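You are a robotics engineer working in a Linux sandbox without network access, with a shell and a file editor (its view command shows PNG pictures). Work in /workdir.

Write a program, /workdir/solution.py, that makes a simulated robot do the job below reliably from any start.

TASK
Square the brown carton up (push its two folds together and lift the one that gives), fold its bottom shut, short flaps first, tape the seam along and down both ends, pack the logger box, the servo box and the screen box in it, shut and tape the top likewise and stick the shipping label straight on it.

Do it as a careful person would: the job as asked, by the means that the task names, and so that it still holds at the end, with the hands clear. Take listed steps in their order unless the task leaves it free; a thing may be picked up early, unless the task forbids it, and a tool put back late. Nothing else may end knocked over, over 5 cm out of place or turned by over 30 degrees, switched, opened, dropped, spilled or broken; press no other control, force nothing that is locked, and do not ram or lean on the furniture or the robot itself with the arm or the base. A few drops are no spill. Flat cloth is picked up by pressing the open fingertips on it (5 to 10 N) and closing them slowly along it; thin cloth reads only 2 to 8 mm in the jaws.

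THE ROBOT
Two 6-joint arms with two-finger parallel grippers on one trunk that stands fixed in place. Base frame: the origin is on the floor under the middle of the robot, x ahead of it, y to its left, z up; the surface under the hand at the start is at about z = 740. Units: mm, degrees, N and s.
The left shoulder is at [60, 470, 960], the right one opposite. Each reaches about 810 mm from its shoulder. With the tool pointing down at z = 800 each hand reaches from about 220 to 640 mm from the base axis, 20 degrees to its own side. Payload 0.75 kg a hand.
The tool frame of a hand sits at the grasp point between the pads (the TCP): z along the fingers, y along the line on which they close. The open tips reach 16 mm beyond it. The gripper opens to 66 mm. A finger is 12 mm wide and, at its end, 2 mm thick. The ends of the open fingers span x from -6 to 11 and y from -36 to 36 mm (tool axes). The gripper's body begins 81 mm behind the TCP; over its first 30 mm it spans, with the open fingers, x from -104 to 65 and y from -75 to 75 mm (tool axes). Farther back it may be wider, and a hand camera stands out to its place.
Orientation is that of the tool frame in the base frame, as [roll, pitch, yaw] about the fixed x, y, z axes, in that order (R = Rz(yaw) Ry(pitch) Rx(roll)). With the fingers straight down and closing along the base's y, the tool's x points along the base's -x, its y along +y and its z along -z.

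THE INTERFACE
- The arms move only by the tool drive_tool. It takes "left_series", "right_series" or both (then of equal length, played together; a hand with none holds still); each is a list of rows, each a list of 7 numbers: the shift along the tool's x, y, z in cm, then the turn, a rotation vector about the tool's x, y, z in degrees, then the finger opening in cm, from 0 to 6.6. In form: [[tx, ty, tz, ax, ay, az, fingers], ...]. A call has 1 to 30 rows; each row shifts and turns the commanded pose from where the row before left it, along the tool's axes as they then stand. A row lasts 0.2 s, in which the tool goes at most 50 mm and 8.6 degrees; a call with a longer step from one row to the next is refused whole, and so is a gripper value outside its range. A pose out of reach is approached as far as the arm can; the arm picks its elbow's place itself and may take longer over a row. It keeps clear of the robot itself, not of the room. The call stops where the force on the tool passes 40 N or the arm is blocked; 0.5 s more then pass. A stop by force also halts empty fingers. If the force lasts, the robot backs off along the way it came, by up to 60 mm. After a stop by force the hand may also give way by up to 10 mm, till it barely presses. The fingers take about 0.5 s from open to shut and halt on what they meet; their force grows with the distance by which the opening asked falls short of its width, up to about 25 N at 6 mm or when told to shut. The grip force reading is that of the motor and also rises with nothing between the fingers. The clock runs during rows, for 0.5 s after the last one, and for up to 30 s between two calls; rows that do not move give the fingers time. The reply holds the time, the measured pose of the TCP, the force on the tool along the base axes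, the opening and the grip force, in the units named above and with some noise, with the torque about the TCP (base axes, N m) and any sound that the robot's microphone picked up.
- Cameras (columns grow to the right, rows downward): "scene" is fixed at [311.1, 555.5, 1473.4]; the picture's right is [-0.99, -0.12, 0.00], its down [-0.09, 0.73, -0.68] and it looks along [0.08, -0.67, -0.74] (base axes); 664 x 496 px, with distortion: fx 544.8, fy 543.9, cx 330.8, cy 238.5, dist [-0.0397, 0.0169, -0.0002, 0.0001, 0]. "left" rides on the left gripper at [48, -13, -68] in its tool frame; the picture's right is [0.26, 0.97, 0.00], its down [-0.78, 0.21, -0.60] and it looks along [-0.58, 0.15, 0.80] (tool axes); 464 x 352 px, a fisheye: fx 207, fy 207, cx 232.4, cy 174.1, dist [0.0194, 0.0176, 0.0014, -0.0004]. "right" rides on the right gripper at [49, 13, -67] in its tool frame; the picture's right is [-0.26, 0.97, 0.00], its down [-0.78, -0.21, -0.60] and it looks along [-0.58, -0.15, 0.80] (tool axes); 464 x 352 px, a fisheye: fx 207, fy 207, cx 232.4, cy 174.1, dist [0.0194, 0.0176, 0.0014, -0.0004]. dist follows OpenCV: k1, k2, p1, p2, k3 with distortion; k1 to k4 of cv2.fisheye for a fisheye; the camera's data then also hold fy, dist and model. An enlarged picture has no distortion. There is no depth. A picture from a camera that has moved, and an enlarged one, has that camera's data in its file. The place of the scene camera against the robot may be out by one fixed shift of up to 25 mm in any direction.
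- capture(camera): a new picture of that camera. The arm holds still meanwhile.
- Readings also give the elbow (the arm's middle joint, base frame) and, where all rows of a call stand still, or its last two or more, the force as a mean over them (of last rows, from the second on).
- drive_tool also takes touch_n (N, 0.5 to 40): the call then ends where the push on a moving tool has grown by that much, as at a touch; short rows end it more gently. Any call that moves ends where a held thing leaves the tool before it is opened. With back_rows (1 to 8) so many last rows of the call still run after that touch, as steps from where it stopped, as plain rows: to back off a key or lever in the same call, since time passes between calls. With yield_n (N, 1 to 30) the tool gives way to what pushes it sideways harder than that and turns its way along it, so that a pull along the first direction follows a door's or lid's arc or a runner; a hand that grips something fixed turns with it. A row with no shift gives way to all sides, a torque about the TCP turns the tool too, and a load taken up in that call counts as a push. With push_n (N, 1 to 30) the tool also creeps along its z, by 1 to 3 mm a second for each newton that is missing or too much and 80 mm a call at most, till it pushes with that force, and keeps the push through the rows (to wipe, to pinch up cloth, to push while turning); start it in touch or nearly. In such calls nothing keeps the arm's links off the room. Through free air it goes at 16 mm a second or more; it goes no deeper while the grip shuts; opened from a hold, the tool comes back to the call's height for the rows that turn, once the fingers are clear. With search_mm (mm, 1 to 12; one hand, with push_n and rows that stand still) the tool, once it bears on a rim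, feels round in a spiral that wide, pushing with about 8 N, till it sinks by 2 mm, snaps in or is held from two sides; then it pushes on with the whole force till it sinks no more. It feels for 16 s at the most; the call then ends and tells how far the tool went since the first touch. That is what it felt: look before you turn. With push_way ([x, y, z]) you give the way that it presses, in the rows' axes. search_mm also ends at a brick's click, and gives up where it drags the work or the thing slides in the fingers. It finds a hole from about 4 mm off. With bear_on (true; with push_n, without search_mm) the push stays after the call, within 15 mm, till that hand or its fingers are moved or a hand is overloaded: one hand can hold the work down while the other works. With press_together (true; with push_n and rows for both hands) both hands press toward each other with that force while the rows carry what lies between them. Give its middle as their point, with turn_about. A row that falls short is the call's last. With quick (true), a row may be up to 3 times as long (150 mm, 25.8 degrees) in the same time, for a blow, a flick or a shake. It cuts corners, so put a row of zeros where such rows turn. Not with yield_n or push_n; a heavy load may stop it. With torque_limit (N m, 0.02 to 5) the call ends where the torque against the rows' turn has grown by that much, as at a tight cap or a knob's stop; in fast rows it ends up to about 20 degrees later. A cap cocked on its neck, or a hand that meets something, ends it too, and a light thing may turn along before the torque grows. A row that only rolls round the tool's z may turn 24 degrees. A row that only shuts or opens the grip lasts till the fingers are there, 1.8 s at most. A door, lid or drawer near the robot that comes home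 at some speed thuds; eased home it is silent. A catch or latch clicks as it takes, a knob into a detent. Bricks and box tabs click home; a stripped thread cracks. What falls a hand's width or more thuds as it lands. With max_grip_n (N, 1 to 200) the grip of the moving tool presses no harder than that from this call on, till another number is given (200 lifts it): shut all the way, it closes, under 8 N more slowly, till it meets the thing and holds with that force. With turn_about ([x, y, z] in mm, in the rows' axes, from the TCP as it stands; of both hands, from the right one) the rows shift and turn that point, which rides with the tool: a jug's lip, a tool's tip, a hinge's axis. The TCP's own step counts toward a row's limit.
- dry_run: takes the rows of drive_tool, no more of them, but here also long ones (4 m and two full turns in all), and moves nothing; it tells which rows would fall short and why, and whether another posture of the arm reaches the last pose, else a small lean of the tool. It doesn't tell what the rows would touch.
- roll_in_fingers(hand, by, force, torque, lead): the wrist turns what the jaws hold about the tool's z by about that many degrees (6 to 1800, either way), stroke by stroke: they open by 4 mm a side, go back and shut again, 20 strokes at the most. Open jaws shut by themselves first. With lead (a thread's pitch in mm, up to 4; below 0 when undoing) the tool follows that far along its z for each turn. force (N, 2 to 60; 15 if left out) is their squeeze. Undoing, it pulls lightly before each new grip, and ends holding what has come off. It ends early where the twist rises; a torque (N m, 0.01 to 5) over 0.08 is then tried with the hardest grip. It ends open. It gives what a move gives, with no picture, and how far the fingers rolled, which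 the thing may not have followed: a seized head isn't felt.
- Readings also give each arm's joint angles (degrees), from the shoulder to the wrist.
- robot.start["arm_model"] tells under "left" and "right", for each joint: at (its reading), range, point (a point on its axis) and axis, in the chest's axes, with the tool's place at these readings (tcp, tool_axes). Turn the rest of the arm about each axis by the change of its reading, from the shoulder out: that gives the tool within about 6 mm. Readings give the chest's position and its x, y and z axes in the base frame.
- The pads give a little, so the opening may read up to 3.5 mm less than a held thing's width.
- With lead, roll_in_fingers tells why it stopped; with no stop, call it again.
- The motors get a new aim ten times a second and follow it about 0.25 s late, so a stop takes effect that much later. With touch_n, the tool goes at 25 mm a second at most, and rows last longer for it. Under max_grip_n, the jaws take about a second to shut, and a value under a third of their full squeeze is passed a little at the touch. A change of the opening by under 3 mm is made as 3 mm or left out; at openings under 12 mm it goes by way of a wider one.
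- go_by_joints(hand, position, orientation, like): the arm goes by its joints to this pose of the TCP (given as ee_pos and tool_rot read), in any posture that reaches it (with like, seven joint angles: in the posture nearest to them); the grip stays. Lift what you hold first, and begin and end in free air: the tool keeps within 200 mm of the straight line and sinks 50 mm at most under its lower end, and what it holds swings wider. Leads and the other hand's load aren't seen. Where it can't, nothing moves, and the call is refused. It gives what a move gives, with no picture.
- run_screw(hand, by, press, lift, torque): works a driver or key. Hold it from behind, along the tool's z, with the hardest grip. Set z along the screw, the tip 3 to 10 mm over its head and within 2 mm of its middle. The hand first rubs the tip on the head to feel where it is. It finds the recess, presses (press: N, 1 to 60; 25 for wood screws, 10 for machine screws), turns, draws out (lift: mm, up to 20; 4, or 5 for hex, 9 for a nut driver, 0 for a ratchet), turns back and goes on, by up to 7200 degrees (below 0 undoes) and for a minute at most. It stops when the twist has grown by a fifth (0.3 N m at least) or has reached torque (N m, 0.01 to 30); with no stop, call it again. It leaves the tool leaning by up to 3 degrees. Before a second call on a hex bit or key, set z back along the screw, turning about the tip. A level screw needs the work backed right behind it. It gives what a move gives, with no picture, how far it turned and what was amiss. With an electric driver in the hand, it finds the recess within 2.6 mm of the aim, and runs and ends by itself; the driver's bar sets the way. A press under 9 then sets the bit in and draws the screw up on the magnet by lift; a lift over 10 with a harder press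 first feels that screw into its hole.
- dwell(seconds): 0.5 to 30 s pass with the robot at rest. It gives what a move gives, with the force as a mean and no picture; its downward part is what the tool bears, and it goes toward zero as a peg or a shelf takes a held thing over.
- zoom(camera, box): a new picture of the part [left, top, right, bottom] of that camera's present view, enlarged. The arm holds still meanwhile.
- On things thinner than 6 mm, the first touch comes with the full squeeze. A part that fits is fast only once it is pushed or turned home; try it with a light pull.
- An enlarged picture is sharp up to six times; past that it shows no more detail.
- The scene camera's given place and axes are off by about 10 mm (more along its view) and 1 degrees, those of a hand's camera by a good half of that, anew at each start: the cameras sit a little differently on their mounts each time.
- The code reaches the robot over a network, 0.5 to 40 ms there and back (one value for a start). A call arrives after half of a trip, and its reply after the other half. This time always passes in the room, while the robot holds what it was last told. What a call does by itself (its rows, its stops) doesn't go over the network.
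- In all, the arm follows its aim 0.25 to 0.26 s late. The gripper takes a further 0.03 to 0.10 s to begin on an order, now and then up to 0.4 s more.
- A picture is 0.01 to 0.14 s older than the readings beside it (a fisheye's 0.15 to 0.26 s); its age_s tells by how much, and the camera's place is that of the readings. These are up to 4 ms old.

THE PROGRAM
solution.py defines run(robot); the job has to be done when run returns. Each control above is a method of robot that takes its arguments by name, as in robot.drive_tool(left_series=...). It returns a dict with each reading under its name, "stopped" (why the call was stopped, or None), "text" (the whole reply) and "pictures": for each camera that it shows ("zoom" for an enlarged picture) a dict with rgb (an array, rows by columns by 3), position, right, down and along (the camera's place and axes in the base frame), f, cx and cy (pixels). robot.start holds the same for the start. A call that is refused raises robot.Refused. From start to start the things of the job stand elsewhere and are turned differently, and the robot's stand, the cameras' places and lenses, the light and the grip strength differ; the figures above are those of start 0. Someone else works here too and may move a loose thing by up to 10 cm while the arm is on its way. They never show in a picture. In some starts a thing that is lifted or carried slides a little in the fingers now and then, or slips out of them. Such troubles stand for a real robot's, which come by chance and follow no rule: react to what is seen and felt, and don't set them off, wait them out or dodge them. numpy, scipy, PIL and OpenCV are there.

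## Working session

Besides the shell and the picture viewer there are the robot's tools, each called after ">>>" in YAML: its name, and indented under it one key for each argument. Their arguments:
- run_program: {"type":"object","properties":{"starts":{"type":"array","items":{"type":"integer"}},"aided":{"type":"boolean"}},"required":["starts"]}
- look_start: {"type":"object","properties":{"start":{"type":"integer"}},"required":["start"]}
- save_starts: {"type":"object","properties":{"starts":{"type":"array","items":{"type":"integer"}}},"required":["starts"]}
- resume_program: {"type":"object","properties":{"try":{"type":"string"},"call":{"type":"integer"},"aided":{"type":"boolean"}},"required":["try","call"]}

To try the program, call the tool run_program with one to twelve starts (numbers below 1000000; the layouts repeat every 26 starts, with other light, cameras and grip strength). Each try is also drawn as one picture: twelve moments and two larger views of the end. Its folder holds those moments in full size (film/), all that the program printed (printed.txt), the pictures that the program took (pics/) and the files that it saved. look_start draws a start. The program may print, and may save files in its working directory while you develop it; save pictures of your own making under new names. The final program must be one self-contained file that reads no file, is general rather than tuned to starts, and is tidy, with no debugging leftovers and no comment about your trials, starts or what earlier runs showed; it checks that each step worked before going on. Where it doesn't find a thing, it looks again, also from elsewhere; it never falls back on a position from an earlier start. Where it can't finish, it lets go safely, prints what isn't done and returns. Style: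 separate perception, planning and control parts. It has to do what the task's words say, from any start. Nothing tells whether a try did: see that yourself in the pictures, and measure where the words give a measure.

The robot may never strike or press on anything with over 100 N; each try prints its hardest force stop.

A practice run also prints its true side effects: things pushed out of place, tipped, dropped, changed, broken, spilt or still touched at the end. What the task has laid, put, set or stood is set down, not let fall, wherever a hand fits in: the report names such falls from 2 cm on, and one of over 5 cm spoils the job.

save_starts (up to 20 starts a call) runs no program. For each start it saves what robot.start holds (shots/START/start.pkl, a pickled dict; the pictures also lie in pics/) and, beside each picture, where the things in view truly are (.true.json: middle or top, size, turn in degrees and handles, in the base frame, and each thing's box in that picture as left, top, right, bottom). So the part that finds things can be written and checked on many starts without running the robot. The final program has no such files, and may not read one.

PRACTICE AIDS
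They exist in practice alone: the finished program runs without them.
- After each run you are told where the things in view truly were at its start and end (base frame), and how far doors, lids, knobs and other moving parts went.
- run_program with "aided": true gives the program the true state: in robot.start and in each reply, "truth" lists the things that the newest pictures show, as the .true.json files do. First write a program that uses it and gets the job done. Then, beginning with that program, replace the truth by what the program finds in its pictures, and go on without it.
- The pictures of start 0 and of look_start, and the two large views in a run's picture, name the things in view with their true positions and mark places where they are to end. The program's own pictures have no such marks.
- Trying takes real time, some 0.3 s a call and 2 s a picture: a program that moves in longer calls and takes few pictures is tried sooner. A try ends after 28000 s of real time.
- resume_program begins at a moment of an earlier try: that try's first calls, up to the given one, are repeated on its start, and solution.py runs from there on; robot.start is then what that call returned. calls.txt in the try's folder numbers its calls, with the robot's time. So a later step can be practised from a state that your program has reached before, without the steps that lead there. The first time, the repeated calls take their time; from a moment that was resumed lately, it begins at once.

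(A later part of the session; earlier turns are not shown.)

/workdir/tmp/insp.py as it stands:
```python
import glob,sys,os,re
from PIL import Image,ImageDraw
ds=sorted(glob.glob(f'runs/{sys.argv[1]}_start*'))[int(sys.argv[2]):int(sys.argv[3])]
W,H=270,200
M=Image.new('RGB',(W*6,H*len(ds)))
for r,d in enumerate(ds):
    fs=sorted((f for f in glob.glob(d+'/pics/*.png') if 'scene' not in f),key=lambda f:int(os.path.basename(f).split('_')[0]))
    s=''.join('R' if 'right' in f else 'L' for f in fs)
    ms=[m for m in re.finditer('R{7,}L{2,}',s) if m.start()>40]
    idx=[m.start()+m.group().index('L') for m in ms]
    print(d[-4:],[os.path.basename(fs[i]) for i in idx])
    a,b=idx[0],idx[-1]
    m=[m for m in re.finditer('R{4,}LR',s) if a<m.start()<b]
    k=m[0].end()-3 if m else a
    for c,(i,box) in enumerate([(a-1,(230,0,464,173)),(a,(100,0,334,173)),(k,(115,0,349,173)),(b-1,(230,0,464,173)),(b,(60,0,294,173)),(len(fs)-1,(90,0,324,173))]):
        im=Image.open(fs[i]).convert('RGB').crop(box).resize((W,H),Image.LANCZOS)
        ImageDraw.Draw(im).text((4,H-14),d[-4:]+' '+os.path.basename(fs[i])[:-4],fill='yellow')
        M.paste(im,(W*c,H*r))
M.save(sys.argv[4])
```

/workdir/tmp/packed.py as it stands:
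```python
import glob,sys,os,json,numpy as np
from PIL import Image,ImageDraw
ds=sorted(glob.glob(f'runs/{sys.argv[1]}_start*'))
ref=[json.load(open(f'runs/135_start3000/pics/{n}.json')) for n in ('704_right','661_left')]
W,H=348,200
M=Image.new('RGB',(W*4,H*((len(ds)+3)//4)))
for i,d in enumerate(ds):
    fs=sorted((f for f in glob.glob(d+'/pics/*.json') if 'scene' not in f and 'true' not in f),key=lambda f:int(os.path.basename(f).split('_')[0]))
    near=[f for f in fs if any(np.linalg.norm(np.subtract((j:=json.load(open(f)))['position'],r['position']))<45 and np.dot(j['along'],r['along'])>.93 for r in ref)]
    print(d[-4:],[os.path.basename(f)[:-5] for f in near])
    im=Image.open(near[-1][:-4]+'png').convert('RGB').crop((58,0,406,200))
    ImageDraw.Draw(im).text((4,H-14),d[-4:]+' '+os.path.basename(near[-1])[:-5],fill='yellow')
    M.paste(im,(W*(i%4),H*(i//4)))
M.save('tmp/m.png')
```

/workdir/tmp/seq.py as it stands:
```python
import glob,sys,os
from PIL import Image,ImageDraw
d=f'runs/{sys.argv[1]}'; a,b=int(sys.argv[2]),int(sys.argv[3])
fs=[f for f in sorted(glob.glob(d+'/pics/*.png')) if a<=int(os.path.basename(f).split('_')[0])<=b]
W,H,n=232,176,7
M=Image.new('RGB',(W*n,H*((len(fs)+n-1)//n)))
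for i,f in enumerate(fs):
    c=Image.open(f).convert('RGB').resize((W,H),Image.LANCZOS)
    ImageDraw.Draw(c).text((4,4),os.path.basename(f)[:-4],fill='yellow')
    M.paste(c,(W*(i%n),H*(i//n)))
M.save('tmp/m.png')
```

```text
start 3015: the program ran to its end; ended at 1371 s after 914 calls; force stops 0; side effects: none; picture: runs/136_start3015/film.png
truly, at the start (base frame, mm): brown carton middle [396.0, -100.0, 742.0], turned -77.0 degrees; logger box middle [418.0, 165.0, 760.0], turned 20.0 degrees; brown carton inside top [357.0, -109.0, 818.0], turned -77.0 degrees; servo box middle [611.0, 164.0, 757.0], turned 10.0 degrees; screen box middle [639.0, -166.0, 755.0], turned -5.0 degrees; shipping label middle [673.0, -308.0, 815.0], turned -95.0 degrees; brown carton front bottom flap middle [314.0, -119.0, 742.0], turned to 0.0 degrees (shut 90.0, open 0.0); brown carton left bottom flap middle [310.0, -84.0, 748.0], turned to 0.0 degrees (shut 90.0, open 0.0); brown carton back bottom flap middle [347.0, -265.0, 751.0], turned to 0.0 degrees (shut 90.0, open 0.0); brown carton left wall middle [388.0, -66.0, 748.0], turned to 2.0 degrees (shut 90.0, open 0.0); brown carton back wall middle [428.0, -247.0, 751.0], turned to 178.0 degrees (shut 90.0, open 0.0); brown carton left top flap middle [466.0, -49.0, 748.0], turned to 0.0 degrees (shut 90.0, open 0.0); brown carton front top flap middle [477.0, -82.0, 742.0], turned to 0.0 degrees (shut 90.0, open 0.0); brown carton back top flap middle [510.0, -228.0, 751.0], turned to 0.0 degrees (shut 90.0, open 0.0); red tape gun middle [427.0, -425.0, 769.0], turned 12.0 degrees
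truly, at the end (base frame, mm): brown carton middle [395.0, 36.0, 787.0], turned -13.0 degrees; shipping label middle [370.0, -72.0, 835.0], turned -104.0 degrees; red tape gun middle [439.0, -423.0, 769.0], turned 13.0 degrees; brown carton back wall middle [365.0, -115.0, 787.0], turned to 92.2 degrees (shut 90.0, open 0.0); brown carton back top flap middle [374.0, -78.0, 833.0], turned to 90.1 degrees (shut 90.0, open 0.0); brown carton right top flap middle [451.0, -58.0, 829.0], turned to 89.8 degrees (shut 90.0, open 0.0); yellow cloth middle [627.0, 392.0, 763.0], its own corners [[720.0, 402.0, 741.0], [681.0, 339.0, 741.0], [572.0, 351.0, 741.0], [597.0, 488.0, 750.0]], 22% lying open; brown carton left top flap middle [309.0, -21.0, 829.0], turned to 89.8 degrees (shut 90.0, open 0.0); brown carton right wall middle [489.0, -66.0, 787.0], turned to 87.8 degrees (shut 90.0, open 0.0); brown carton left wall middle [271.0, -14.0, 787.0], turned to 87.8 degrees (shut 90.0, open 0.0); brown carton front top flap middle [386.0, -2.0, 833.0], turned to 90.1 degrees (shut 90.0, open 0.0)
truly, parts that move: brown carton front bottom flap turns from 90 (shut) to 0 (open) degrees: 0 at the start, 0 to 90.3 on the way, 90 at the end; brown carton left bottom flap turns from 90 (shut) to 0 (open) degrees: 0 at the start, 0 to 95.6 on the way, 89.7 at the end; brown carton back bottom flap turns from 90 (shut) to 0 (open) degrees: 0 at the start, -1.8 to 90.3 on the way, 90 at the end; brown carton left wall turns from 90 (shut) to 0 (open) degrees: 2 at the start, 2 to 135 on the way, 87.8 at the end; brown carton back wall turns from 90 (shut) to 0 (open) degrees: 178 at the start, 45 to 178 on the way, 92.2 at the end; brown carton left top flap turns from 90 (shut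) to 0 (open) degrees: 0 at the start, -0.2 to 93.2 on the way, 89.8 at the end; brown carton front top flap turns from 90 (shut) to 0 (open) degrees: 0 at the start, -5.8 to 90.3 on the way, 90.1 at the end; brown carton back top flap turns from 90 (shut) to 0 (open) degrees: 0 at the start, -1.9 to 90.3 on the way, 90.1 at the end
The carton is packed, taped and labelled.

start 3016: the program ran to its end; ended at 1293 s after 879 calls; force stops 0; side effects: none; picture: runs/136_start3016/film.png
truly, at the start (base frame, mm): brown carton middle [324.0, -44.0, 742.0], turned -94.0 degrees; logger box middle [542.0, 143.0, 760.0], turned -27.0 degrees; brown carton inside top [284.0, -41.0, 818.0], turned -94.0 degrees; servo box middle [605.0, -196.0, 757.0], turned 141.0 degrees; screen box middle [520.0, -31.0, 755.0], turned 75.0 degrees; shipping label middle [539.0, -322.0, 815.0], turned -87.0 degrees; brown carton back wall middle [312.0, -194.0, 751.0], turned to 178.0 degrees (shut 90.0, open 0.0); brown carton back bottom flap middle [229.0, -187.0, 751.0], turned to 0.0 degrees (shut 90.0, open 0.0); brown carton back top flap middle [396.0, -200.0, 751.0], turned to 0.0 degrees (shut 90.0, open 0.0); brown carton left bottom flap middle [247.0, -3.0, 748.0], turned to 0.0 degrees (shut 90.0, open 0.0); brown carton left wall middle [327.0, -9.0, 748.0], turned to 2.0 degrees (shut 90.0, open 0.0); brown carton front bottom flap middle [240.0, -38.0, 742.0], turned to 0.0 degrees (shut 90.0, open 0.0); brown carton front top flap middle [407.0, -51.0, 742.0], turned to 0.0 degrees (shut 90.0, open 0.0); brown carton left top flap middle [406.0, -16.0, 748.0], turned to 0.0 degrees (shut 90.0, open 0.0); label feeder middle [565.0,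 -320.0, 777.0], turned -87.0 degrees
truly, at the end (base frame, mm): brown carton middle [398.0, 42.0, 787.0], turned -13.0 degrees; shipping label middle [375.0, -68.0, 835.0], turned -104.0 degrees; red tape gun middle [464.0, -504.0, 769.0], turned 3.0 degrees; label feeder middle [565.0, -320.0, 777.0], turned -87.0 degrees; brown carton back wall middle [369.0, -109.0, 787.0], turned to 92.6 degrees (shut 90.0, open 0.0); brown carton back top flap middle [378.0, -72.0, 833.0], turned to 90.1 degrees (shut 90.0, open 0.0); yellow cloth middle [577.0, 342.0, 763.0], its own corners [[670.0, 352.0, 741.0], [631.0, 289.0, 741.0], [522.0, 301.0, 741.0], [547.0, 438.0, 750.0]], 22% lying open; brown carton right top flap middle [455.0, -52.0, 829.0], turned to 89.8 degrees (shut 90.0, open 0.0); brown carton left top flap middle [312.0, -16.0, 829.0], turned to 89.8 degrees (shut 90.0, open 0.0); brown carton back bottom flap middle [378.0, -72.0, 742.0], turned to 90.0 degrees (shut 90.0, open 0.0); brown carton right wall middle [492.0, -59.0, 787.0], turned to 87.4 degrees (shut 90.0, open 0.0); brown carton front top flap middle [389.0, 4.0, 833.0], turned to 90.1 degrees (shut 90.0, open 0.0); brown carton left wall middle [274.0, -9.0, 787.0], turned to 87.4 degrees (shut 90.0, open 0.0)
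truly, parts that move: brown carton back wall turns from 90 (shut) to 0 (open) degrees: 178 at the start, 45 to 178 on the way, 92.6 at the end; brown carton back bottom flap turns from 90 (shut) to 0 (open) degrees: 0 at the start, -1.8 to 90.3 on the way, 90 at the end; brown carton back top flap turns from 90 (shut) to 0 (open) degrees: 0 at the start, -3.7 to 90.3 on the way, 90.1 at the end; brown carton left bottom flap turns from 90 (shut) to 0 (open) degrees: 0 at the start, 0 to 100 on the way, 89.7 at the end; brown carton left wall turns from 90 (shut) to 0 (open) degrees: 2 at the start, 2 to 135 on the way, 87.4 at the end; brown carton front bottom flap turns from 90 (shut) to 0 (open) degrees: 0 at the start, 0 to 90.3 on the way, 90 at the end; brown carton front top flap turns from 90 (shut) to 0 (open) degrees: 0 at the start, -2.4 to 90.3 on the way, 90.1 at the end; brown carton left top flap turns from 90 (shut) to 0 (open) degrees: 0 at the start, 0 to 96.8 on the way, 89.8 at the end
The carton is packed, taped and labelled.

start 3017: the program ran to its end; ended at 1362 s after 920 calls; force stops 0; side effects: none; picture: runs/136_start3017/film.png
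truly, at the start (base frame, mm): brown carton middle [347.0, -39.0, 742.0], turned -81.0 degrees; logger box middle [364.0, 184.0, 760.0], turned -50.0 degrees; brown carton inside top [308.0, -45.0, 818.0], turned -81.0 degrees; servo box middle [584.0, 179.0, 757.0], turned -78.0 degrees; screen box middle [569.0, -72.0, 755.0], turned -10.0 degrees; shipping label middle [604.0, -261.0, 815.0], turned -72.0 degrees; brown carton back bottom flap middle [288.0, -200.0, 751.0], turned to 0.0 degrees (shut 90.0, open 0.0); brown carton back wall middle [371.0, -187.0, 751.0], turned to 178.0 degrees (shut 90.0, open 0.0); brown carton left wall middle [342.0, -4.0, 748.0], turned to 2.0 degrees (shut 90.0, open 0.0); brown carton left top flap middle [421.0, 8.0, 748.0], turned to 0.0 degrees (shut 90.0, open 0.0); brown carton left bottom flap middle [263.0, -17.0, 748.0], turned to 0.0 degrees (shut 90.0, open 0.0); brown carton front bottom flap middle [265.0, -52.0, 742.0], turned to 0.0 degrees (shut 90.0, open 0.0); brown carton back top flap middle [454.0, -174.0, 751.0], turned to 0.0 degrees (shut 90.0, open 0.0); brown carton front top flap middle [430.0, -26.0, 742.0], turned to 0.0 degrees (shut 90.0, open 0.0); label feeder middle [628.0, -254.0, 777.0], turned -72.0 degrees
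truly, at the end (base frame, mm): brown carton middle [397.0, 41.0, 787.0], turned -12.0 degrees; shipping label middle [375.0, -67.0, 835.0], turned -102.0 degrees; brown carton back wall middle [371.0, -111.0, 787.0], turned to 91.9 degrees (shut 90.0, open 0.0); brown carton back top flap middle [378.0, -73.0, 833.0], turned to 90.1 degrees (shut 90.0, open 0.0); red tape gun middle [575.0, -581.0, 786.0], turned 4.0 degrees; brown carton left top flap middle [312.0, -19.0, 829.0], turned to 89.8 degrees (shut 90.0, open 0.0); brown carton right top flap middle [456.0, -51.0, 829.0], turned to 89.8 degrees (shut 90.0, open 0.0); yellow cloth middle [627.0, 393.0, 763.0], its own corners [[720.0, 402.0, 741.0], [681.0, 339.0, 741.0], [572.0, 351.0, 741.0], [597.0, 488.0, 750.0]], 22% lying open; brown carton back bottom flap middle [378.0, -73.0, 742.0], turned to 90.0 degrees (shut 90.0, open 0.0); label feeder middle [628.0, -254.0, 777.0], turned -72.0 degrees; brown carton left wall middle [274.0, -12.0, 787.0], turned to 88.1 degrees (shut 90.0, open 0.0); brown carton front top flap middle [390.0, 3.0, 833.0], turned to 90.2 degrees (shut 90.0, open 0.0); brown carton right wall middle [493.0, -58.0, 787.0], turned to 88.1 degrees (shut 90.0, open 0.0)
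truly, parts that move: brown carton back bottom flap turns from 90 (shut) to 0 (open) degrees: 0 at the start, -1.7 to 90.3 on the way, 90 at the end; brown carton back wall turns from 90 (shut) to 0 (open) degrees: 178 at the start, 45 to 178 on the way, 91.9 at the end; brown carton left wall turns from 90 (shut) to 0 (open) degrees: 2 at the start, 2 to 135 on the way, 88.1 at the end; brown carton left top flap turns from 90 (shut) to 0 (open) degrees: 0 at the start, -0.8 to 95.5 on the way, 89.8 at the end; brown carton left bottom flap turns from 90 (shut) to 0 (open) degrees: 0 at the start, 0 to 96.7 on the way, 89.7 at the end; brown carton front bottom flap turns from 90 (shut) to 0 (open) degrees: 0 at the start, 0 to 90.3 on the way, 90 at the end; brown carton back top flap turns from 90 (shut) to 0 (open) degrees: 0 at the start, -2 to 90.3 on the way, 90.1 at the end; brown carton front top flap turns from 90 (shut) to 0 (open) degrees: 0 at the start, -6.7 to 90.3 on the way, 90.2 at the end
Setback: the tape gun is not to be found.
The carton is packed, taped and labelled.

start 3018: the program ran to its end; ended at 1310 s after 895 calls; force stops 0; side effects: none; picture: runs/136_start3018/film.png
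truly, at the start (base frame, mm): brown carton middle [378.0, -107.0, 742.0], turned -84.0 degrees; logger box middle [562.0, 185.0, 760.0], turned 179.0 degrees; brown carton inside top [338.0, -111.0, 818.0], turned -84.0 degrees; servo box middle [381.0, 85.0, 757.0], turned -163.0 degrees; screen box middle [584.0, -85.0, 755.0], turned -15.0 degrees; shipping label middle [630.0, -346.0, 815.0], turned -84.0 degrees; brown carton back wall middle [392.0, -257.0, 751.0], turned to 178.0 degrees (shut 90.0, open 0.0); brown carton back bottom flap middle [309.0, -265.0, 751.0], turned to 0.0 degrees (shut 90.0, open 0.0); brown carton left wall middle [374.0, -73.0, 748.0], turned to 2.0 degrees (shut 90.0, open 0.0); brown carton back top flap middle [476.0, -248.0, 751.0], turned to 0.0 degrees (shut 90.0, open 0.0); brown carton front bottom flap middle [294.0, -116.0, 742.0], turned to 0.0 degrees (shut 90.0, open 0.0); brown carton left bottom flap middle [294.0, -80.0, 748.0], turned to 0.0 degrees (shut 90.0, open 0.0); brown carton left top flap middle [454.0, -65.0, 748.0], turned to 0.0 degrees (shut 90.0, open 0.0); brown carton front top flap middle [461.0, -99.0, 742.0], turned to 0.0 degrees (shut 90.0, open 0.0); label feeder middle [656.0, -343.0, 777.0], turned -84.0 degrees; red tape gun middle [432.0, -518.0, 769.0], turned -2.0 degrees
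truly, at the end (base frame, mm): brown carton middle [397.0, 39.0, 787.0], turned -13.0 degrees; shipping label middle [375.0, -70.0, 835.0], turned -103.0 degrees; red tape gun middle [437.0, -523.0, 769.0], turned -2.0 degrees; brown carton back wall middle [370.0, -113.0, 787.0], turned to 92.6 degrees (shut 90.0, open 0.0); brown carton back top flap middle [378.0, -76.0, 833.0], turned to 90.2 degrees (shut 90.0, open 0.0); yellow cloth middle [577.0, 343.0, 763.0], its own corners [[670.0, 352.0, 741.0], [631.0, 289.0, 741.0], [522.0, 301.0, 741.0], [547.0, 438.0, 750.0]], 22% lying open; brown carton right top flap middle [455.0, -55.0, 829.0], turned to 89.9 degrees (shut 90.0, open 0.0); brown carton left top flap middle [312.0, -20.0, 829.0], turned to 89.9 degrees (shut 90.0, open 0.0); brown carton back bottom flap middle [378.0, -76.0, 742.0], turned to 90.0 degrees (shut 90.0, open 0.0); label feeder middle [656.0, -343.0, 777.0], turned -84.0 degrees; brown carton left wall middle [274.0, -13.0, 787.0], turned to 87.4 degrees (shut 90.0, open 0.0); brown carton front top flap middle [388.0, 1.0, 833.0], turned to 90.2 degrees (shut 90.0, open 0.0); brown carton right wall middle [492.0, -61.0, 787.0], turned to 87.4 degrees (shut 90.0, open 0.0)
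truly, parts that move: brown carton back wall turns from 90 (shut) to 0 (open) degrees: 178 at the start, 45 to 178 on the way, 92.6 at the end; brown carton back bottom flap turns from 90 (shut) to 0 (open) degrees: 0 at the start, -1.7 to 90.3 on the way, 90 at the end; brown carton left wall turns from 90 (shut) to 0 (open) degrees: 2 at the start, 2 to 135 on the way, 87.4 at the end; brown carton back top flap turns from 90 (shut) to 0 (open) degrees: 0 at the start, -1.8 to 90.3 on the way, 90.2 at the end; brown carton front bottom flap turns from 90 (shut) to 0 (open) degrees: 0 at the start, 0 to 90.3 on the way, 90 at the end; brown carton left bottom flap turns from 90 (shut) to 0 (open) degrees: 0 at the start, 0 to 93.4 on the way, 89.7 at the end; brown carton left top flap turns from 90 (shut) to 0 (open) degrees: 0 at the start, 0 to 96.9 on the way, 89.9 at the end; brown carton front top flap turns from 90 (shut) to 0 (open) degrees: 0 at the start, -1.6 to 90.3 on the way, 90.2 at the end
The carton is packed, taped and labelled.

start 3019: the program ran to its end; ended at 1366 s after 909 calls; force stops 0; side effects: none; picture: runs/136_start3019/film.png
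truly, at the start (base frame, mm): brown carton middle [415.0, -155.0, 742.0], turned -90.0 degrees; logger box middle [556.0, 28.0, 760.0], turned -103.0 degrees; brown carton inside top [375.0, -155.0, 818.0], turned -90.0 degrees; servo box middle [569.0, 125.0, 757.0], turned 154.0 degrees; screen box middle [627.0, -256.0, 755.0], turned -9.0 degrees; shipping label middle [630.0, -380.0, 815.0], turned -90.0 degrees; brown carton back wall middle [415.0, -305.0, 751.0], turned to 178.0 degrees (shut 90.0, open 0.0); brown carton back top flap middle [499.0, -305.0, 751.0], turned to 0.0 degrees (shut 90.0, open 0.0); brown carton back bottom flap middle [331.0, -305.0, 751.0], turned to 0.0 degrees (shut 90.0, open 0.0); brown carton front top flap middle [499.0, -155.0, 742.0], turned to 0.0 degrees (shut 90.0, open 0.0); brown carton front bottom flap middle [331.0, -155.0, 742.0], turned to 0.0 degrees (shut 90.0, open 0.0); brown carton left wall middle [415.0, -120.0, 748.0], turned to 2.0 degrees (shut 90.0, open 0.0); brown carton left top flap middle [495.0, -120.0, 748.0], turned to 0.0 degrees (shut 90.0, open 0.0); brown carton left bottom flap middle [335.0, -120.0, 748.0], turned to 0.0 degrees (shut 90.0, open 0.0); red tape gun middle [449.0, -546.0, 769.0], turned 10.0 degrees; label feeder middle [656.0, -380.0, 777.0], turned -90.0 degrees
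truly, at the end (base frame, mm): brown carton middle [399.0, 41.0, 787.0], turned -13.0 degrees; shipping label middle [377.0, -67.0, 835.0], turned -103.0 degrees; red tape gun middle [454.0, -545.0, 769.0], turned 10.0 degrees; brown carton back wall middle [370.0, -110.0, 787.0], turned to 92.1 degrees (shut 90.0, open 0.0); brown carton back top flap middle [379.0, -73.0, 833.0], turned to 90.2 degrees (shut 90.0, open 0.0); brown carton right top flap middle [456.0, -52.0, 829.0], turned to 89.9 degrees (shut 90.0, open 0.0); brown carton left top flap middle [313.0, -17.0, 829.0], turned to 89.9 degrees (shut 90.0, open 0.0); brown carton back bottom flap middle [379.0, -73.0, 742.0], turned to 90.0 degrees (shut 90.0, open 0.0); label feeder middle [656.0, -380.0, 777.0], turned -90.0 degrees; brown carton left wall middle [276.0, -10.0, 787.0], turned to 87.9 degrees (shut 90.0, open 0.0); brown carton right wall middle [494.0, -59.0, 787.0], turned to 87.9 degrees (shut 90.0, open 0.0); brown carton front top flap middle [391.0, 4.0, 833.0], turned to 90.2 degrees (shut 90.0, open 0.0)
truly, parts that move: brown carton back wall turns from 90 (shut) to 0 (open) degrees: 178 at the start, 45 to 178 on the way, 92.1 at the end; brown carton back top flap turns from 90 (shut) to 0 (open) degrees: 0 at the start, -1.9 to 90.3 on the way, 90.2 at the end; brown carton back bottom flap turns from 90 (shut) to 0 (open) degrees: 0 at the start, -1.9 to 90.3 on the way, 90 at the end; brown carton front top flap turns from 90 (shut) to 0 (open) degrees: 0 at the start, -3.4 to 90.3 on the way, 90.2 at the end; brown carton front bottom flap turns from 90 (shut) to 0 (open) degrees: 0 at the start, 0 to 90.3 on the way, 90 at the end; brown carton left wall turns from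 90 (shut) to 0 (open) degrees: 2 at the start, 2 to 135 on the way, 87.9 at the end; brown carton left top flap turns from 90 (shut) to 0 (open) degrees: 0 at the start, -0.2 to 94.7 on the way, 89.9 at the end; brown carton left bottom flap turns from 90 (shut) to 0 (open) degrees: 0 at the start, 0 to 100.2 on the way, 89.7 at the end
The carton is packed, taped and labelled.

start 3020: the program ran to its end; ended at 1304 s after 889 calls; force stops 0; side effects: none; picture: runs/136_start3020/film.png
truly, at the start (base frame, mm): brown carton middle [371.0, -70.0, 742.0], turned -66.0 degrees; logger box middle [365.0, 207.0, 760.0], turned 55.0 degrees; brown carton inside top [335.0, -86.0, 818.0], turned -66.0 degrees; servo box middle [574.0, 119.0, 757.0], turned 179.0 degrees; screen box middle [638.0, -90.0, 755.0], turned -134.0 degrees; shipping label middle [626.0, -242.0, 815.0], turned -108.0 degrees; brown carton back bottom flap middle [355.0, -241.0, 751.0], turned to 0.0 degrees (shut 90.0, open 0.0); brown carton front bottom flap middle [295.0, -103.0, 742.0], turned to 0.0 degrees (shut 90.0, open 0.0); brown carton left bottom flap middle [284.0, -70.0, 748.0], turned to 0.0 degrees (shut 90.0, open 0.0); brown carton back wall middle [432.0, -207.0, 751.0], turned to 178.0 degrees (shut 90.0, open 0.0); brown carton left wall middle [357.0, -38.0, 748.0], turned to 2.0 degrees (shut 90.0, open 0.0); brown carton back top flap middle [508.0, -173.0, 751.0], turned to 0.0 degrees (shut 90.0, open 0.0); brown carton front top flap middle [448.0, -36.0, 742.0], turned to 0.0 degrees (shut 90.0, open 0.0); brown carton left top flap middle [430.0, -5.0, 748.0], turned to 0.0 degrees (shut 90.0, open 0.0); label feeder middle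 [651.0, -249.0, 777.0], turned -108.0 degrees
truly, at the end (base frame, mm): brown carton middle [405.0, 42.0, 787.0], turned -13.0 degrees; shipping label middle [381.0, -65.0, 835.0], turned -103.0 degrees; red tape gun middle [502.0, -478.0, 769.0], turned -14.0 degrees; brown carton back wall middle [375.0, -108.0, 787.0], turned to 92.2 degrees (shut 90.0, open 0.0); brown carton back top flap middle [384.0, -71.0, 833.0], turned to 90.1 degrees (shut 90.0, open 0.0); brown carton right top flap middle [461.0, -51.0, 829.0], turned to 89.8 degrees (shut 90.0, open 0.0); yellow cloth middle [627.0, 392.0, 763.0], its own corners [[720.0, 402.0, 741.0], [681.0, 339.0, 741.0], [572.0, 351.0, 741.0], [597.0, 488.0, 750.0]], 22% lying open; brown carton left top flap middle [318.0, -15.0, 829.0], turned to 89.8 degrees (shut 90.0, open 0.0); brown carton back bottom flap middle [384.0, -71.0, 742.0], turned to 90.0 degrees (shut 90.0, open 0.0); label feeder middle [651.0, -249.0, 777.0], turned -108.0 degrees; brown carton right wall middle [499.0, -59.0, 787.0], turned to 87.8 degrees (shut 90.0, open 0.0); brown carton front top flap middle [396.0, 5.0, 833.0], turned to 90.2 degrees (shut 90.0, open 0.0); brown carton left wall middle [281.0, -7.0, 787.0], turned to 87.8 degrees (shut 90.0, open 0.0)
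truly, parts that move: brown carton back bottom flap turns from 90 (shut) to 0 (open) degrees: 0 at the start, -2 to 90.3 on the way, 90 at the end; brown carton front bottom flap turns from 90 (shut) to 0 (open) degrees: 0 at the start, 0 to 90.3 on the way, 90 at the end; brown carton left bottom flap turns from 90 (shut) to 0 (open) degrees: 0 at the start, 0 to 98.2 on the way, 89.7 at the end; brown carton back wall turns from 90 (shut) to 0 (open) degrees: 178 at the start, 45 to 178 on the way, 92.2 at the end; brown carton left wall turns from 90 (shut) to 0 (open) degrees: 2 at the start, 2 to 135 on the way, 87.8 at the end; brown carton back top flap turns from 90 (shut) to 0 (open) degrees: 0 at the start, -1.9 to 90.3 on the way, 90.1 at the end; brown carton front top flap turns from 90 (shut) to 0 (open) degrees: 0 at the start, -3.1 to 90.3 on the way, 90.2 at the end; brown carton left top flap turns from 90 (shut) to 0 (open) degrees: 0 at the start, 0 to 95.6 on the way, 89.8 at the end
The carton is packed, taped and labelled.

start 3021: the program ran to its end; ended at 1302 s after 893 calls; force stops 0; side effects: none; picture: runs/136_start3021/film.png
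truly, at the start (base frame, mm): brown carton middle [393.0, -117.0, 742.0], turned -103.0 degrees; logger box middle [413.0, 154.0, 760.0], turned 134.0 degrees; brown carton inside top [354.0, -108.0, 818.0], turned -103.0 degrees; servo box middle [567.0, 37.0, 757.0], turned 65.0 degrees; screen box middle [604.0, -144.0, 755.0], turned 43.0 degrees; shipping label middle [562.0, -310.0, 815.0], turned -98.0 degrees; brown carton back top flap middle [440.0, -282.0, 751.0], turned to 0.0 degrees (shut 90.0, open 0.0); brown carton back wall middle [359.0, -263.0, 751.0], turned to 178.0 degrees (shut 90.0, open 0.0); brown carton left bottom flap middle [323.0, -65.0, 748.0], turned to 0.0 degrees (shut 90.0, open 0.0); brown carton back bottom flap middle [277.0, -244.0, 751.0], turned to 0.0 degrees (shut 90.0, open 0.0); brown carton front top flap middle [474.0, -136.0, 742.0], turned to 0.0 degrees (shut 90.0, open 0.0); brown carton left wall middle [400.0, -83.0, 748.0], turned to 2.0 degrees (shut 90.0, open 0.0); label feeder middle [588.0, -313.0, 777.0], turned -98.0 degrees; brown carton front bottom flap middle [311.0, -98.0, 742.0], turned to 0.0 degrees (shut 90.0, open 0.0); brown carton left top flap middle [478.0, -101.0, 748.0], turned to 0.0 degrees (shut 90.0, open 0.0); red tape gun middle [451.0, -471.0, 769.0], turned -3.0 degrees
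truly, at the end (base frame, mm): brown carton middle [402.0, 38.0, 787.0], turned -14.0 degrees; shipping label middle [377.0, -70.0, 835.0], turned -104.0 degrees; red tape gun middle [457.0, -481.0, 769.0], turned -10.0 degrees; brown carton back wall middle [372.0, -113.0, 787.0], turned to 92.6 degrees (shut 90.0, open 0.0); brown carton back top flap middle [381.0, -76.0, 833.0], turned to 90.1 degrees (shut 90.0, open 0.0); label feeder middle [588.0, -313.0, 777.0], turned -98.0 degrees; yellow cloth middle [577.0, 342.0, 763.0], its own corners [[670.0, 352.0, 741.0], [631.0, 289.0, 741.0], [522.0, 301.0, 741.0], [547.0, 438.0, 750.0]], 22% lying open; brown carton right top flap middle [458.0, -57.0, 829.0], turned to 89.8 degrees (shut 90.0, open 0.0); brown carton left top flap middle [316.0, -19.0, 829.0], turned to 89.8 degrees (shut 90.0, open 0.0); brown carton right wall middle [496.0, -64.0, 787.0], turned to 87.4 degrees (shut 90.0, open 0.0); brown carton left wall middle [278.0, -12.0, 787.0], turned to 87.4 degrees (shut 90.0, open 0.0); brown carton front top flap middle [393.0, 0.0, 833.0], turned to 90.1 degrees (shut 90.0, open 0.0)
truly, parts that move: brown carton back top flap turns from 90 (shut) to 0 (open) degrees: 0 at the start, -2.2 to 90.3 on the way, 90.1 at the end; brown carton back wall turns from 90 (shut) to 0 (open) degrees: 178 at the start, 45 to 178 on the way, 92.6 at the end; brown carton left bottom flap turns from 90 (shut) to 0 (open) degrees: 0 at the start, 0 to 96.2 on the way, 89.7 at the end; brown carton back bottom flap turns from 90 (shut) to 0 (open) degrees: 0 at the start, -2.5 to 90.3 on the way, 90 at the end; brown carton front top flap turns from 90 (shut) to 0 (open) degrees: 0 at the start, -3.9 to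 90.3 on the way, 90.1 at the end; brown carton left wall turns from 90 (shut) to 0 (open) degrees: 2 at the start, 2 to 135 on the way, 87.4 at the end; brown carton front bottom flap turns from 90 (shut) to 0 (open) degrees: 0 at the start, 0 to 90.3 on the way, 90 at the end; brown carton left top flap turns from 90 (shut) to 0 (open) degrees: 0 at the start, 0 to 96.3 on the way, 89.8 at the end
The carton is packed, taped and labelled.

start 3022: the program ran to its end; ended at 1293 s after 866 calls; force stops 0; side effects: none; picture: runs/136_start3022/film.png
truly, at the start (base frame, mm): brown carton middle [376.0, -100.0, 742.0], turned -101.0 degrees; logger box middle [458.0, 80.0, 760.0], turned -72.0 degrees; brown carton inside top [337.0, -92.0, 818.0], turned -101.0 degrees; servo box middle [581.0, -155.0, 757.0], turned -5.0 degrees; screen box middle [552.0, -281.0, 755.0], turned -129.0 degrees; shipping label middle [580.0, -430.0, 815.0], turned -90.0 degrees; brown carton back wall middle [347.0, -247.0, 751.0], turned to 178.0 degrees (shut 90.0, open 0.0); brown carton back top flap middle [430.0, -263.0, 751.0], turned to 0.0 degrees (shut 90.0, open 0.0); brown carton back bottom flap middle [265.0, -231.0, 751.0], turned to 0.0 degrees (shut 90.0, open 0.0); brown carton left bottom flap middle [304.0, -50.0, 748.0], turned to 0.0 degrees (shut 90.0, open 0.0); brown carton front bottom flap middle [294.0, -84.0, 742.0], turned to 0.0 degrees (shut 90.0, open 0.0); brown carton left wall middle [383.0, -65.0, 748.0], turned to 2.0 degrees (shut 90.0, open 0.0); red tape gun middle [385.0, -601.0, 769.0], turned 3.0 degrees; label feeder middle [606.0, -430.0, 777.0], turned -90.0 degrees; brown carton front top flap middle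 [458.0, -116.0, 742.0], turned to 0.0 degrees (shut 90.0, open 0.0); brown carton left top flap middle [461.0, -81.0, 748.0], turned to 0.0 degrees (shut 90.0, open 0.0)
truly, at the end (base frame, mm): brown carton middle [401.0, 40.0, 787.0], turned -14.0 degrees; shipping label middle [375.0, -67.0, 835.0], turned -104.0 degrees; red tape gun middle [391.0, -601.0, 769.0], turned 3.0 degrees; brown carton back wall middle [370.0, -110.0, 787.0], turned to 92.6 degrees (shut 90.0, open 0.0); brown carton back top flap middle [380.0, -73.0, 833.0], turned to 90.2 degrees (shut 90.0, open 0.0); label feeder middle [606.0, -430.0, 777.0], turned -90.0 degrees; brown carton right top flap middle [457.0, -54.0, 829.0], turned to 89.9 degrees (shut 90.0, open 0.0); brown carton left top flap middle [315.0, -16.0, 829.0], turned to 89.8 degrees (shut 90.0, open 0.0); yellow cloth middle [577.0, 242.0, 763.0], its own corners [[670.0, 252.0, 741.0], [631.0, 189.0, 741.0], [522.0, 201.0, 741.0], [547.0, 338.0, 750.0]], 22% lying open; brown carton right wall middle [494.0, -62.0, 787.0], turned to 87.4 degrees (shut 90.0, open 0.0); brown carton left wall middle [277.0, -8.0, 787.0], turned to 87.4 degrees (shut 90.0, open 0.0); brown carton front top flap middle [392.0, 3.0, 833.0], turned to 90.2 degrees (shut 90.0, open 0.0)
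truly, parts that move: brown carton back wall turns from 90 (shut) to 0 (open) degrees: 178 at the start, 45 to 178 on the way, 92.6 at the end; brown carton back top flap turns from 90 (shut) to 0 (open) degrees: 0 at the start, -1.8 to 90.3 on the way, 90.2 at the end; brown carton back bottom flap turns from 90 (shut) to 0 (open) degrees: 0 at the start, -1.7 to 90.3 on the way, 90 at the end; brown carton left bottom flap turns from 90 (shut) to 0 (open) degrees: 0 at the start, 0 to 99.6 on the way, 89.7 at the end; brown carton front bottom flap turns from 90 (shut) to 0 (open) degrees: 0 at the start, 0 to 90.3 on the way, 90 at the end; brown carton left wall turns from 90 (shut) to 0 (open) degrees: 2 at the start, 2 to 135 on the way, 87.4 at the end; brown carton front top flap turns from 90 (shut) to 0 (open) degrees: 0 at the start, -2.2 to 90.3 on the way, 90.2 at the end; brown carton left top flap turns from 90 (shut) to 0 (open) degrees: 0 at the start, 0 to 94.7 on the way, 89.8 at the end
The carton is packed, taped and labelled.

start 3023: the program ran to its end; ended at 1325 s after 892 calls; force stops 0; side effects: none; picture: runs/136_start3023/film.png
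truly, at the start (base frame, mm): brown carton middle [371.0, -67.0, 742.0], turned -81.0 degrees; logger box middle [454.0, 226.0, 760.0], turned 148.0 degrees; brown carton inside top [332.0, -74.0, 818.0], turned -81.0 degrees; servo box middle [647.0, 112.0, 757.0], turned 126.0 degrees; screen box middle [565.0, 6.0, 755.0], turned -163.0 degrees; shipping label middle [628.0, -237.0, 815.0], turned -84.0 degrees; brown carton back wall middle [395.0, -215.0, 751.0], turned to 178.0 degrees (shut 90.0, open 0.0); brown carton back bottom flap middle [313.0, -229.0, 751.0], turned to 0.0 degrees (shut 90.0, open 0.0); brown carton back top flap middle [478.0, -201.0, 751.0], turned to 0.0 degrees (shut 90.0, open 0.0); brown carton left wall middle [365.0, -32.0, 748.0], turned to 2.0 degrees (shut 90.0, open 0.0); brown carton front bottom flap middle [288.0, -81.0, 742.0], turned to 0.0 degrees (shut 90.0, open 0.0); brown carton front top flap middle [454.0, -54.0, 742.0], turned to 0.0 degrees (shut 90.0, open 0.0); brown carton left bottom flap middle [287.0, -45.0, 748.0], turned to 0.0 degrees (shut 90.0, open 0.0); brown carton left top flap middle [444.0, -19.0, 748.0], turned to 0.0 degrees (shut 90.0, open 0.0); label feeder middle [654.0, -234.0, 777.0], turned -84.0 degrees; red tape gun middle [498.0, -458.0, 769.0], turned 16.0 degrees
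truly, at the end (base frame, mm): brown carton middle [399.0, 38.0, 787.0], turned -14.0 degrees; shipping label middle [373.0, -70.0, 835.0], turned -104.0 degrees; red tape gun middle [505.0, -458.0, 769.0], turned 17.0 degrees; brown carton back wall middle [368.0, -112.0, 787.0], turned to 92.5 degrees (shut 90.0, open 0.0); brown carton back top flap middle [377.0, -75.0, 833.0], turned to 90.1 degrees (shut 90.0, open 0.0); yellow cloth middle [627.0, 392.0, 763.0], its own corners [[720.0, 402.0, 741.0], [681.0, 339.0, 741.0], [572.0, 351.0, 741.0], [597.0, 488.0, 750.0]], 22% lying open; brown carton right top flap middle [454.0, -56.0, 829.0], turned to 89.8 degrees (shut 90.0, open 0.0); brown carton left top flap middle [312.0, -17.0, 829.0], turned to 89.8 degrees (shut 90.0, open 0.0); brown carton back bottom flap middle [377.0, -75.0, 742.0], turned to 90.0 degrees (shut 90.0, open 0.0); brown carton right wall middle [492.0, -64.0, 787.0], turned to 87.5 degrees (shut 90.0, open 0.0); brown carton front top flap middle [390.0, 1.0, 833.0], turned to 90.2 degrees (shut 90.0, open 0.0)
truly, parts that move: brown carton back wall turns from 90 (shut) to 0 (open) degrees: 178 at the start, 45 to 178 on the way, 92.5 at the end; brown carton back bottom flap turns from 90 (shut) to 0 (open) degrees: 0 at the start, -2 to 90.3 on the way, 90 at the end; brown carton back top flap turns from 90 (shut) to 0 (open) degrees: 0 at the start, -2.3 to 90.3 on the way, 90.1 at the end; brown carton left wall turns from 90 (shut) to 0 (open) degrees: 2 at the start, 2 to 135 on the way, 87.5 at the end; brown carton front bottom flap turns from 90 (shut) to 0 (open) degrees: 0 at the start, 0 to 90.3 on the way, 90 at the end; brown carton front top flap turns from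 90 (shut) to 0 (open) degrees: 0 at the start, -1 to 90.3 on the way, 90.2 at the end; brown carton left bottom flap turns from 90 (shut) to 0 (open) degrees: 0 at the start, 0 to 99.2 on the way, 89.7 at the end; brown carton left top flap turns from 90 (shut) to 0 (open) degrees: 0 at the start, 0 to 97.3 on the way, 89.8 at the end
The carton is packed, taped and labelled.
```

```bash
cd /workdir && cmp solution.py good_135.py && python tmp/insp.py 136 0 6 tmp/a.png >/dev/null; python tmp/insp.py 136 6 12 tmp/b.png >/dev/null; python tmp/packed.py 136 >/dev/null; cp tmp/m.png tmp/c.png; python tmp/seq.py 136_start3017 815 1000; cp tmp/m.png tmp/d.png; grep -n "def return_gun" -A32 solution.py
```

```text
2053:    def return_gun(self):
2054-        arm, descent = self['right'], lambda place: [place @ self.gun_grasp + Z * z for z in (200, 0)]
2055-        home = max((self.gun_place().toward(self.gun_home, share) for share in (1, .5, 0)),
2056-                   key=lambda place: min(10, posture('right', descent(place), bends=[90])[0]))
2057-        hanging = partial(self.hanging, home)
2058-        self.enter('right', descent(home), bends=[90])
2059-        if self.holds_gun():
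2060-            self.move({'right': hanging(self.swing) + Z * 15}, speed=100)
2061-            self.trim('right')
2062-        if self.holds_gun():
2063-            self.move({'right': [hanging(self.swing * k / 2) for k in (2, 1, 0)]}, speed=40)
2064-        arm.load, self.held['right'], self.gun = (0, Z), (), None
2065-        self.move({'right': None})
2066-        self.fingers(right=44)
2067-        self.move({'right': hanging(0) + Z * max(130, arm.goal.p[2] - hanging(0).p[2])}, speed=100)
2068-        self.scene['tape gun'].state = flat(home)
2069-        if not self.scene.track('tape gun', [self.look('right')], WIDE):
2070-            self.locate('tape gun')
2071-
2072-    def pack(self, name):
2073-        plan = lambda: not self.fallen(name) and plan_packing(name, self.box(name), self.opening(), self.scene.blocks(name, 'carton'))
2074-        self.carry(desk(self.opening().p[2]), 2.5)
2075-        for _ in range(4):
2076-            if not (way := plan()):
2077-                self.stage(lambda n: n == name and not plan(), WORK)
2078-                continue
2079-            placed = self.carry_box(name, way)
2080-            if self.in_carton(name, way) or (placed and not self.scene.find(name, self.look_over())):
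2081-                self.scene.known.discard(name)
2082-                return
2083-            self.locate(name)
2084-        raise Failed(f'the {name} does not go into the carton')
2085-
```

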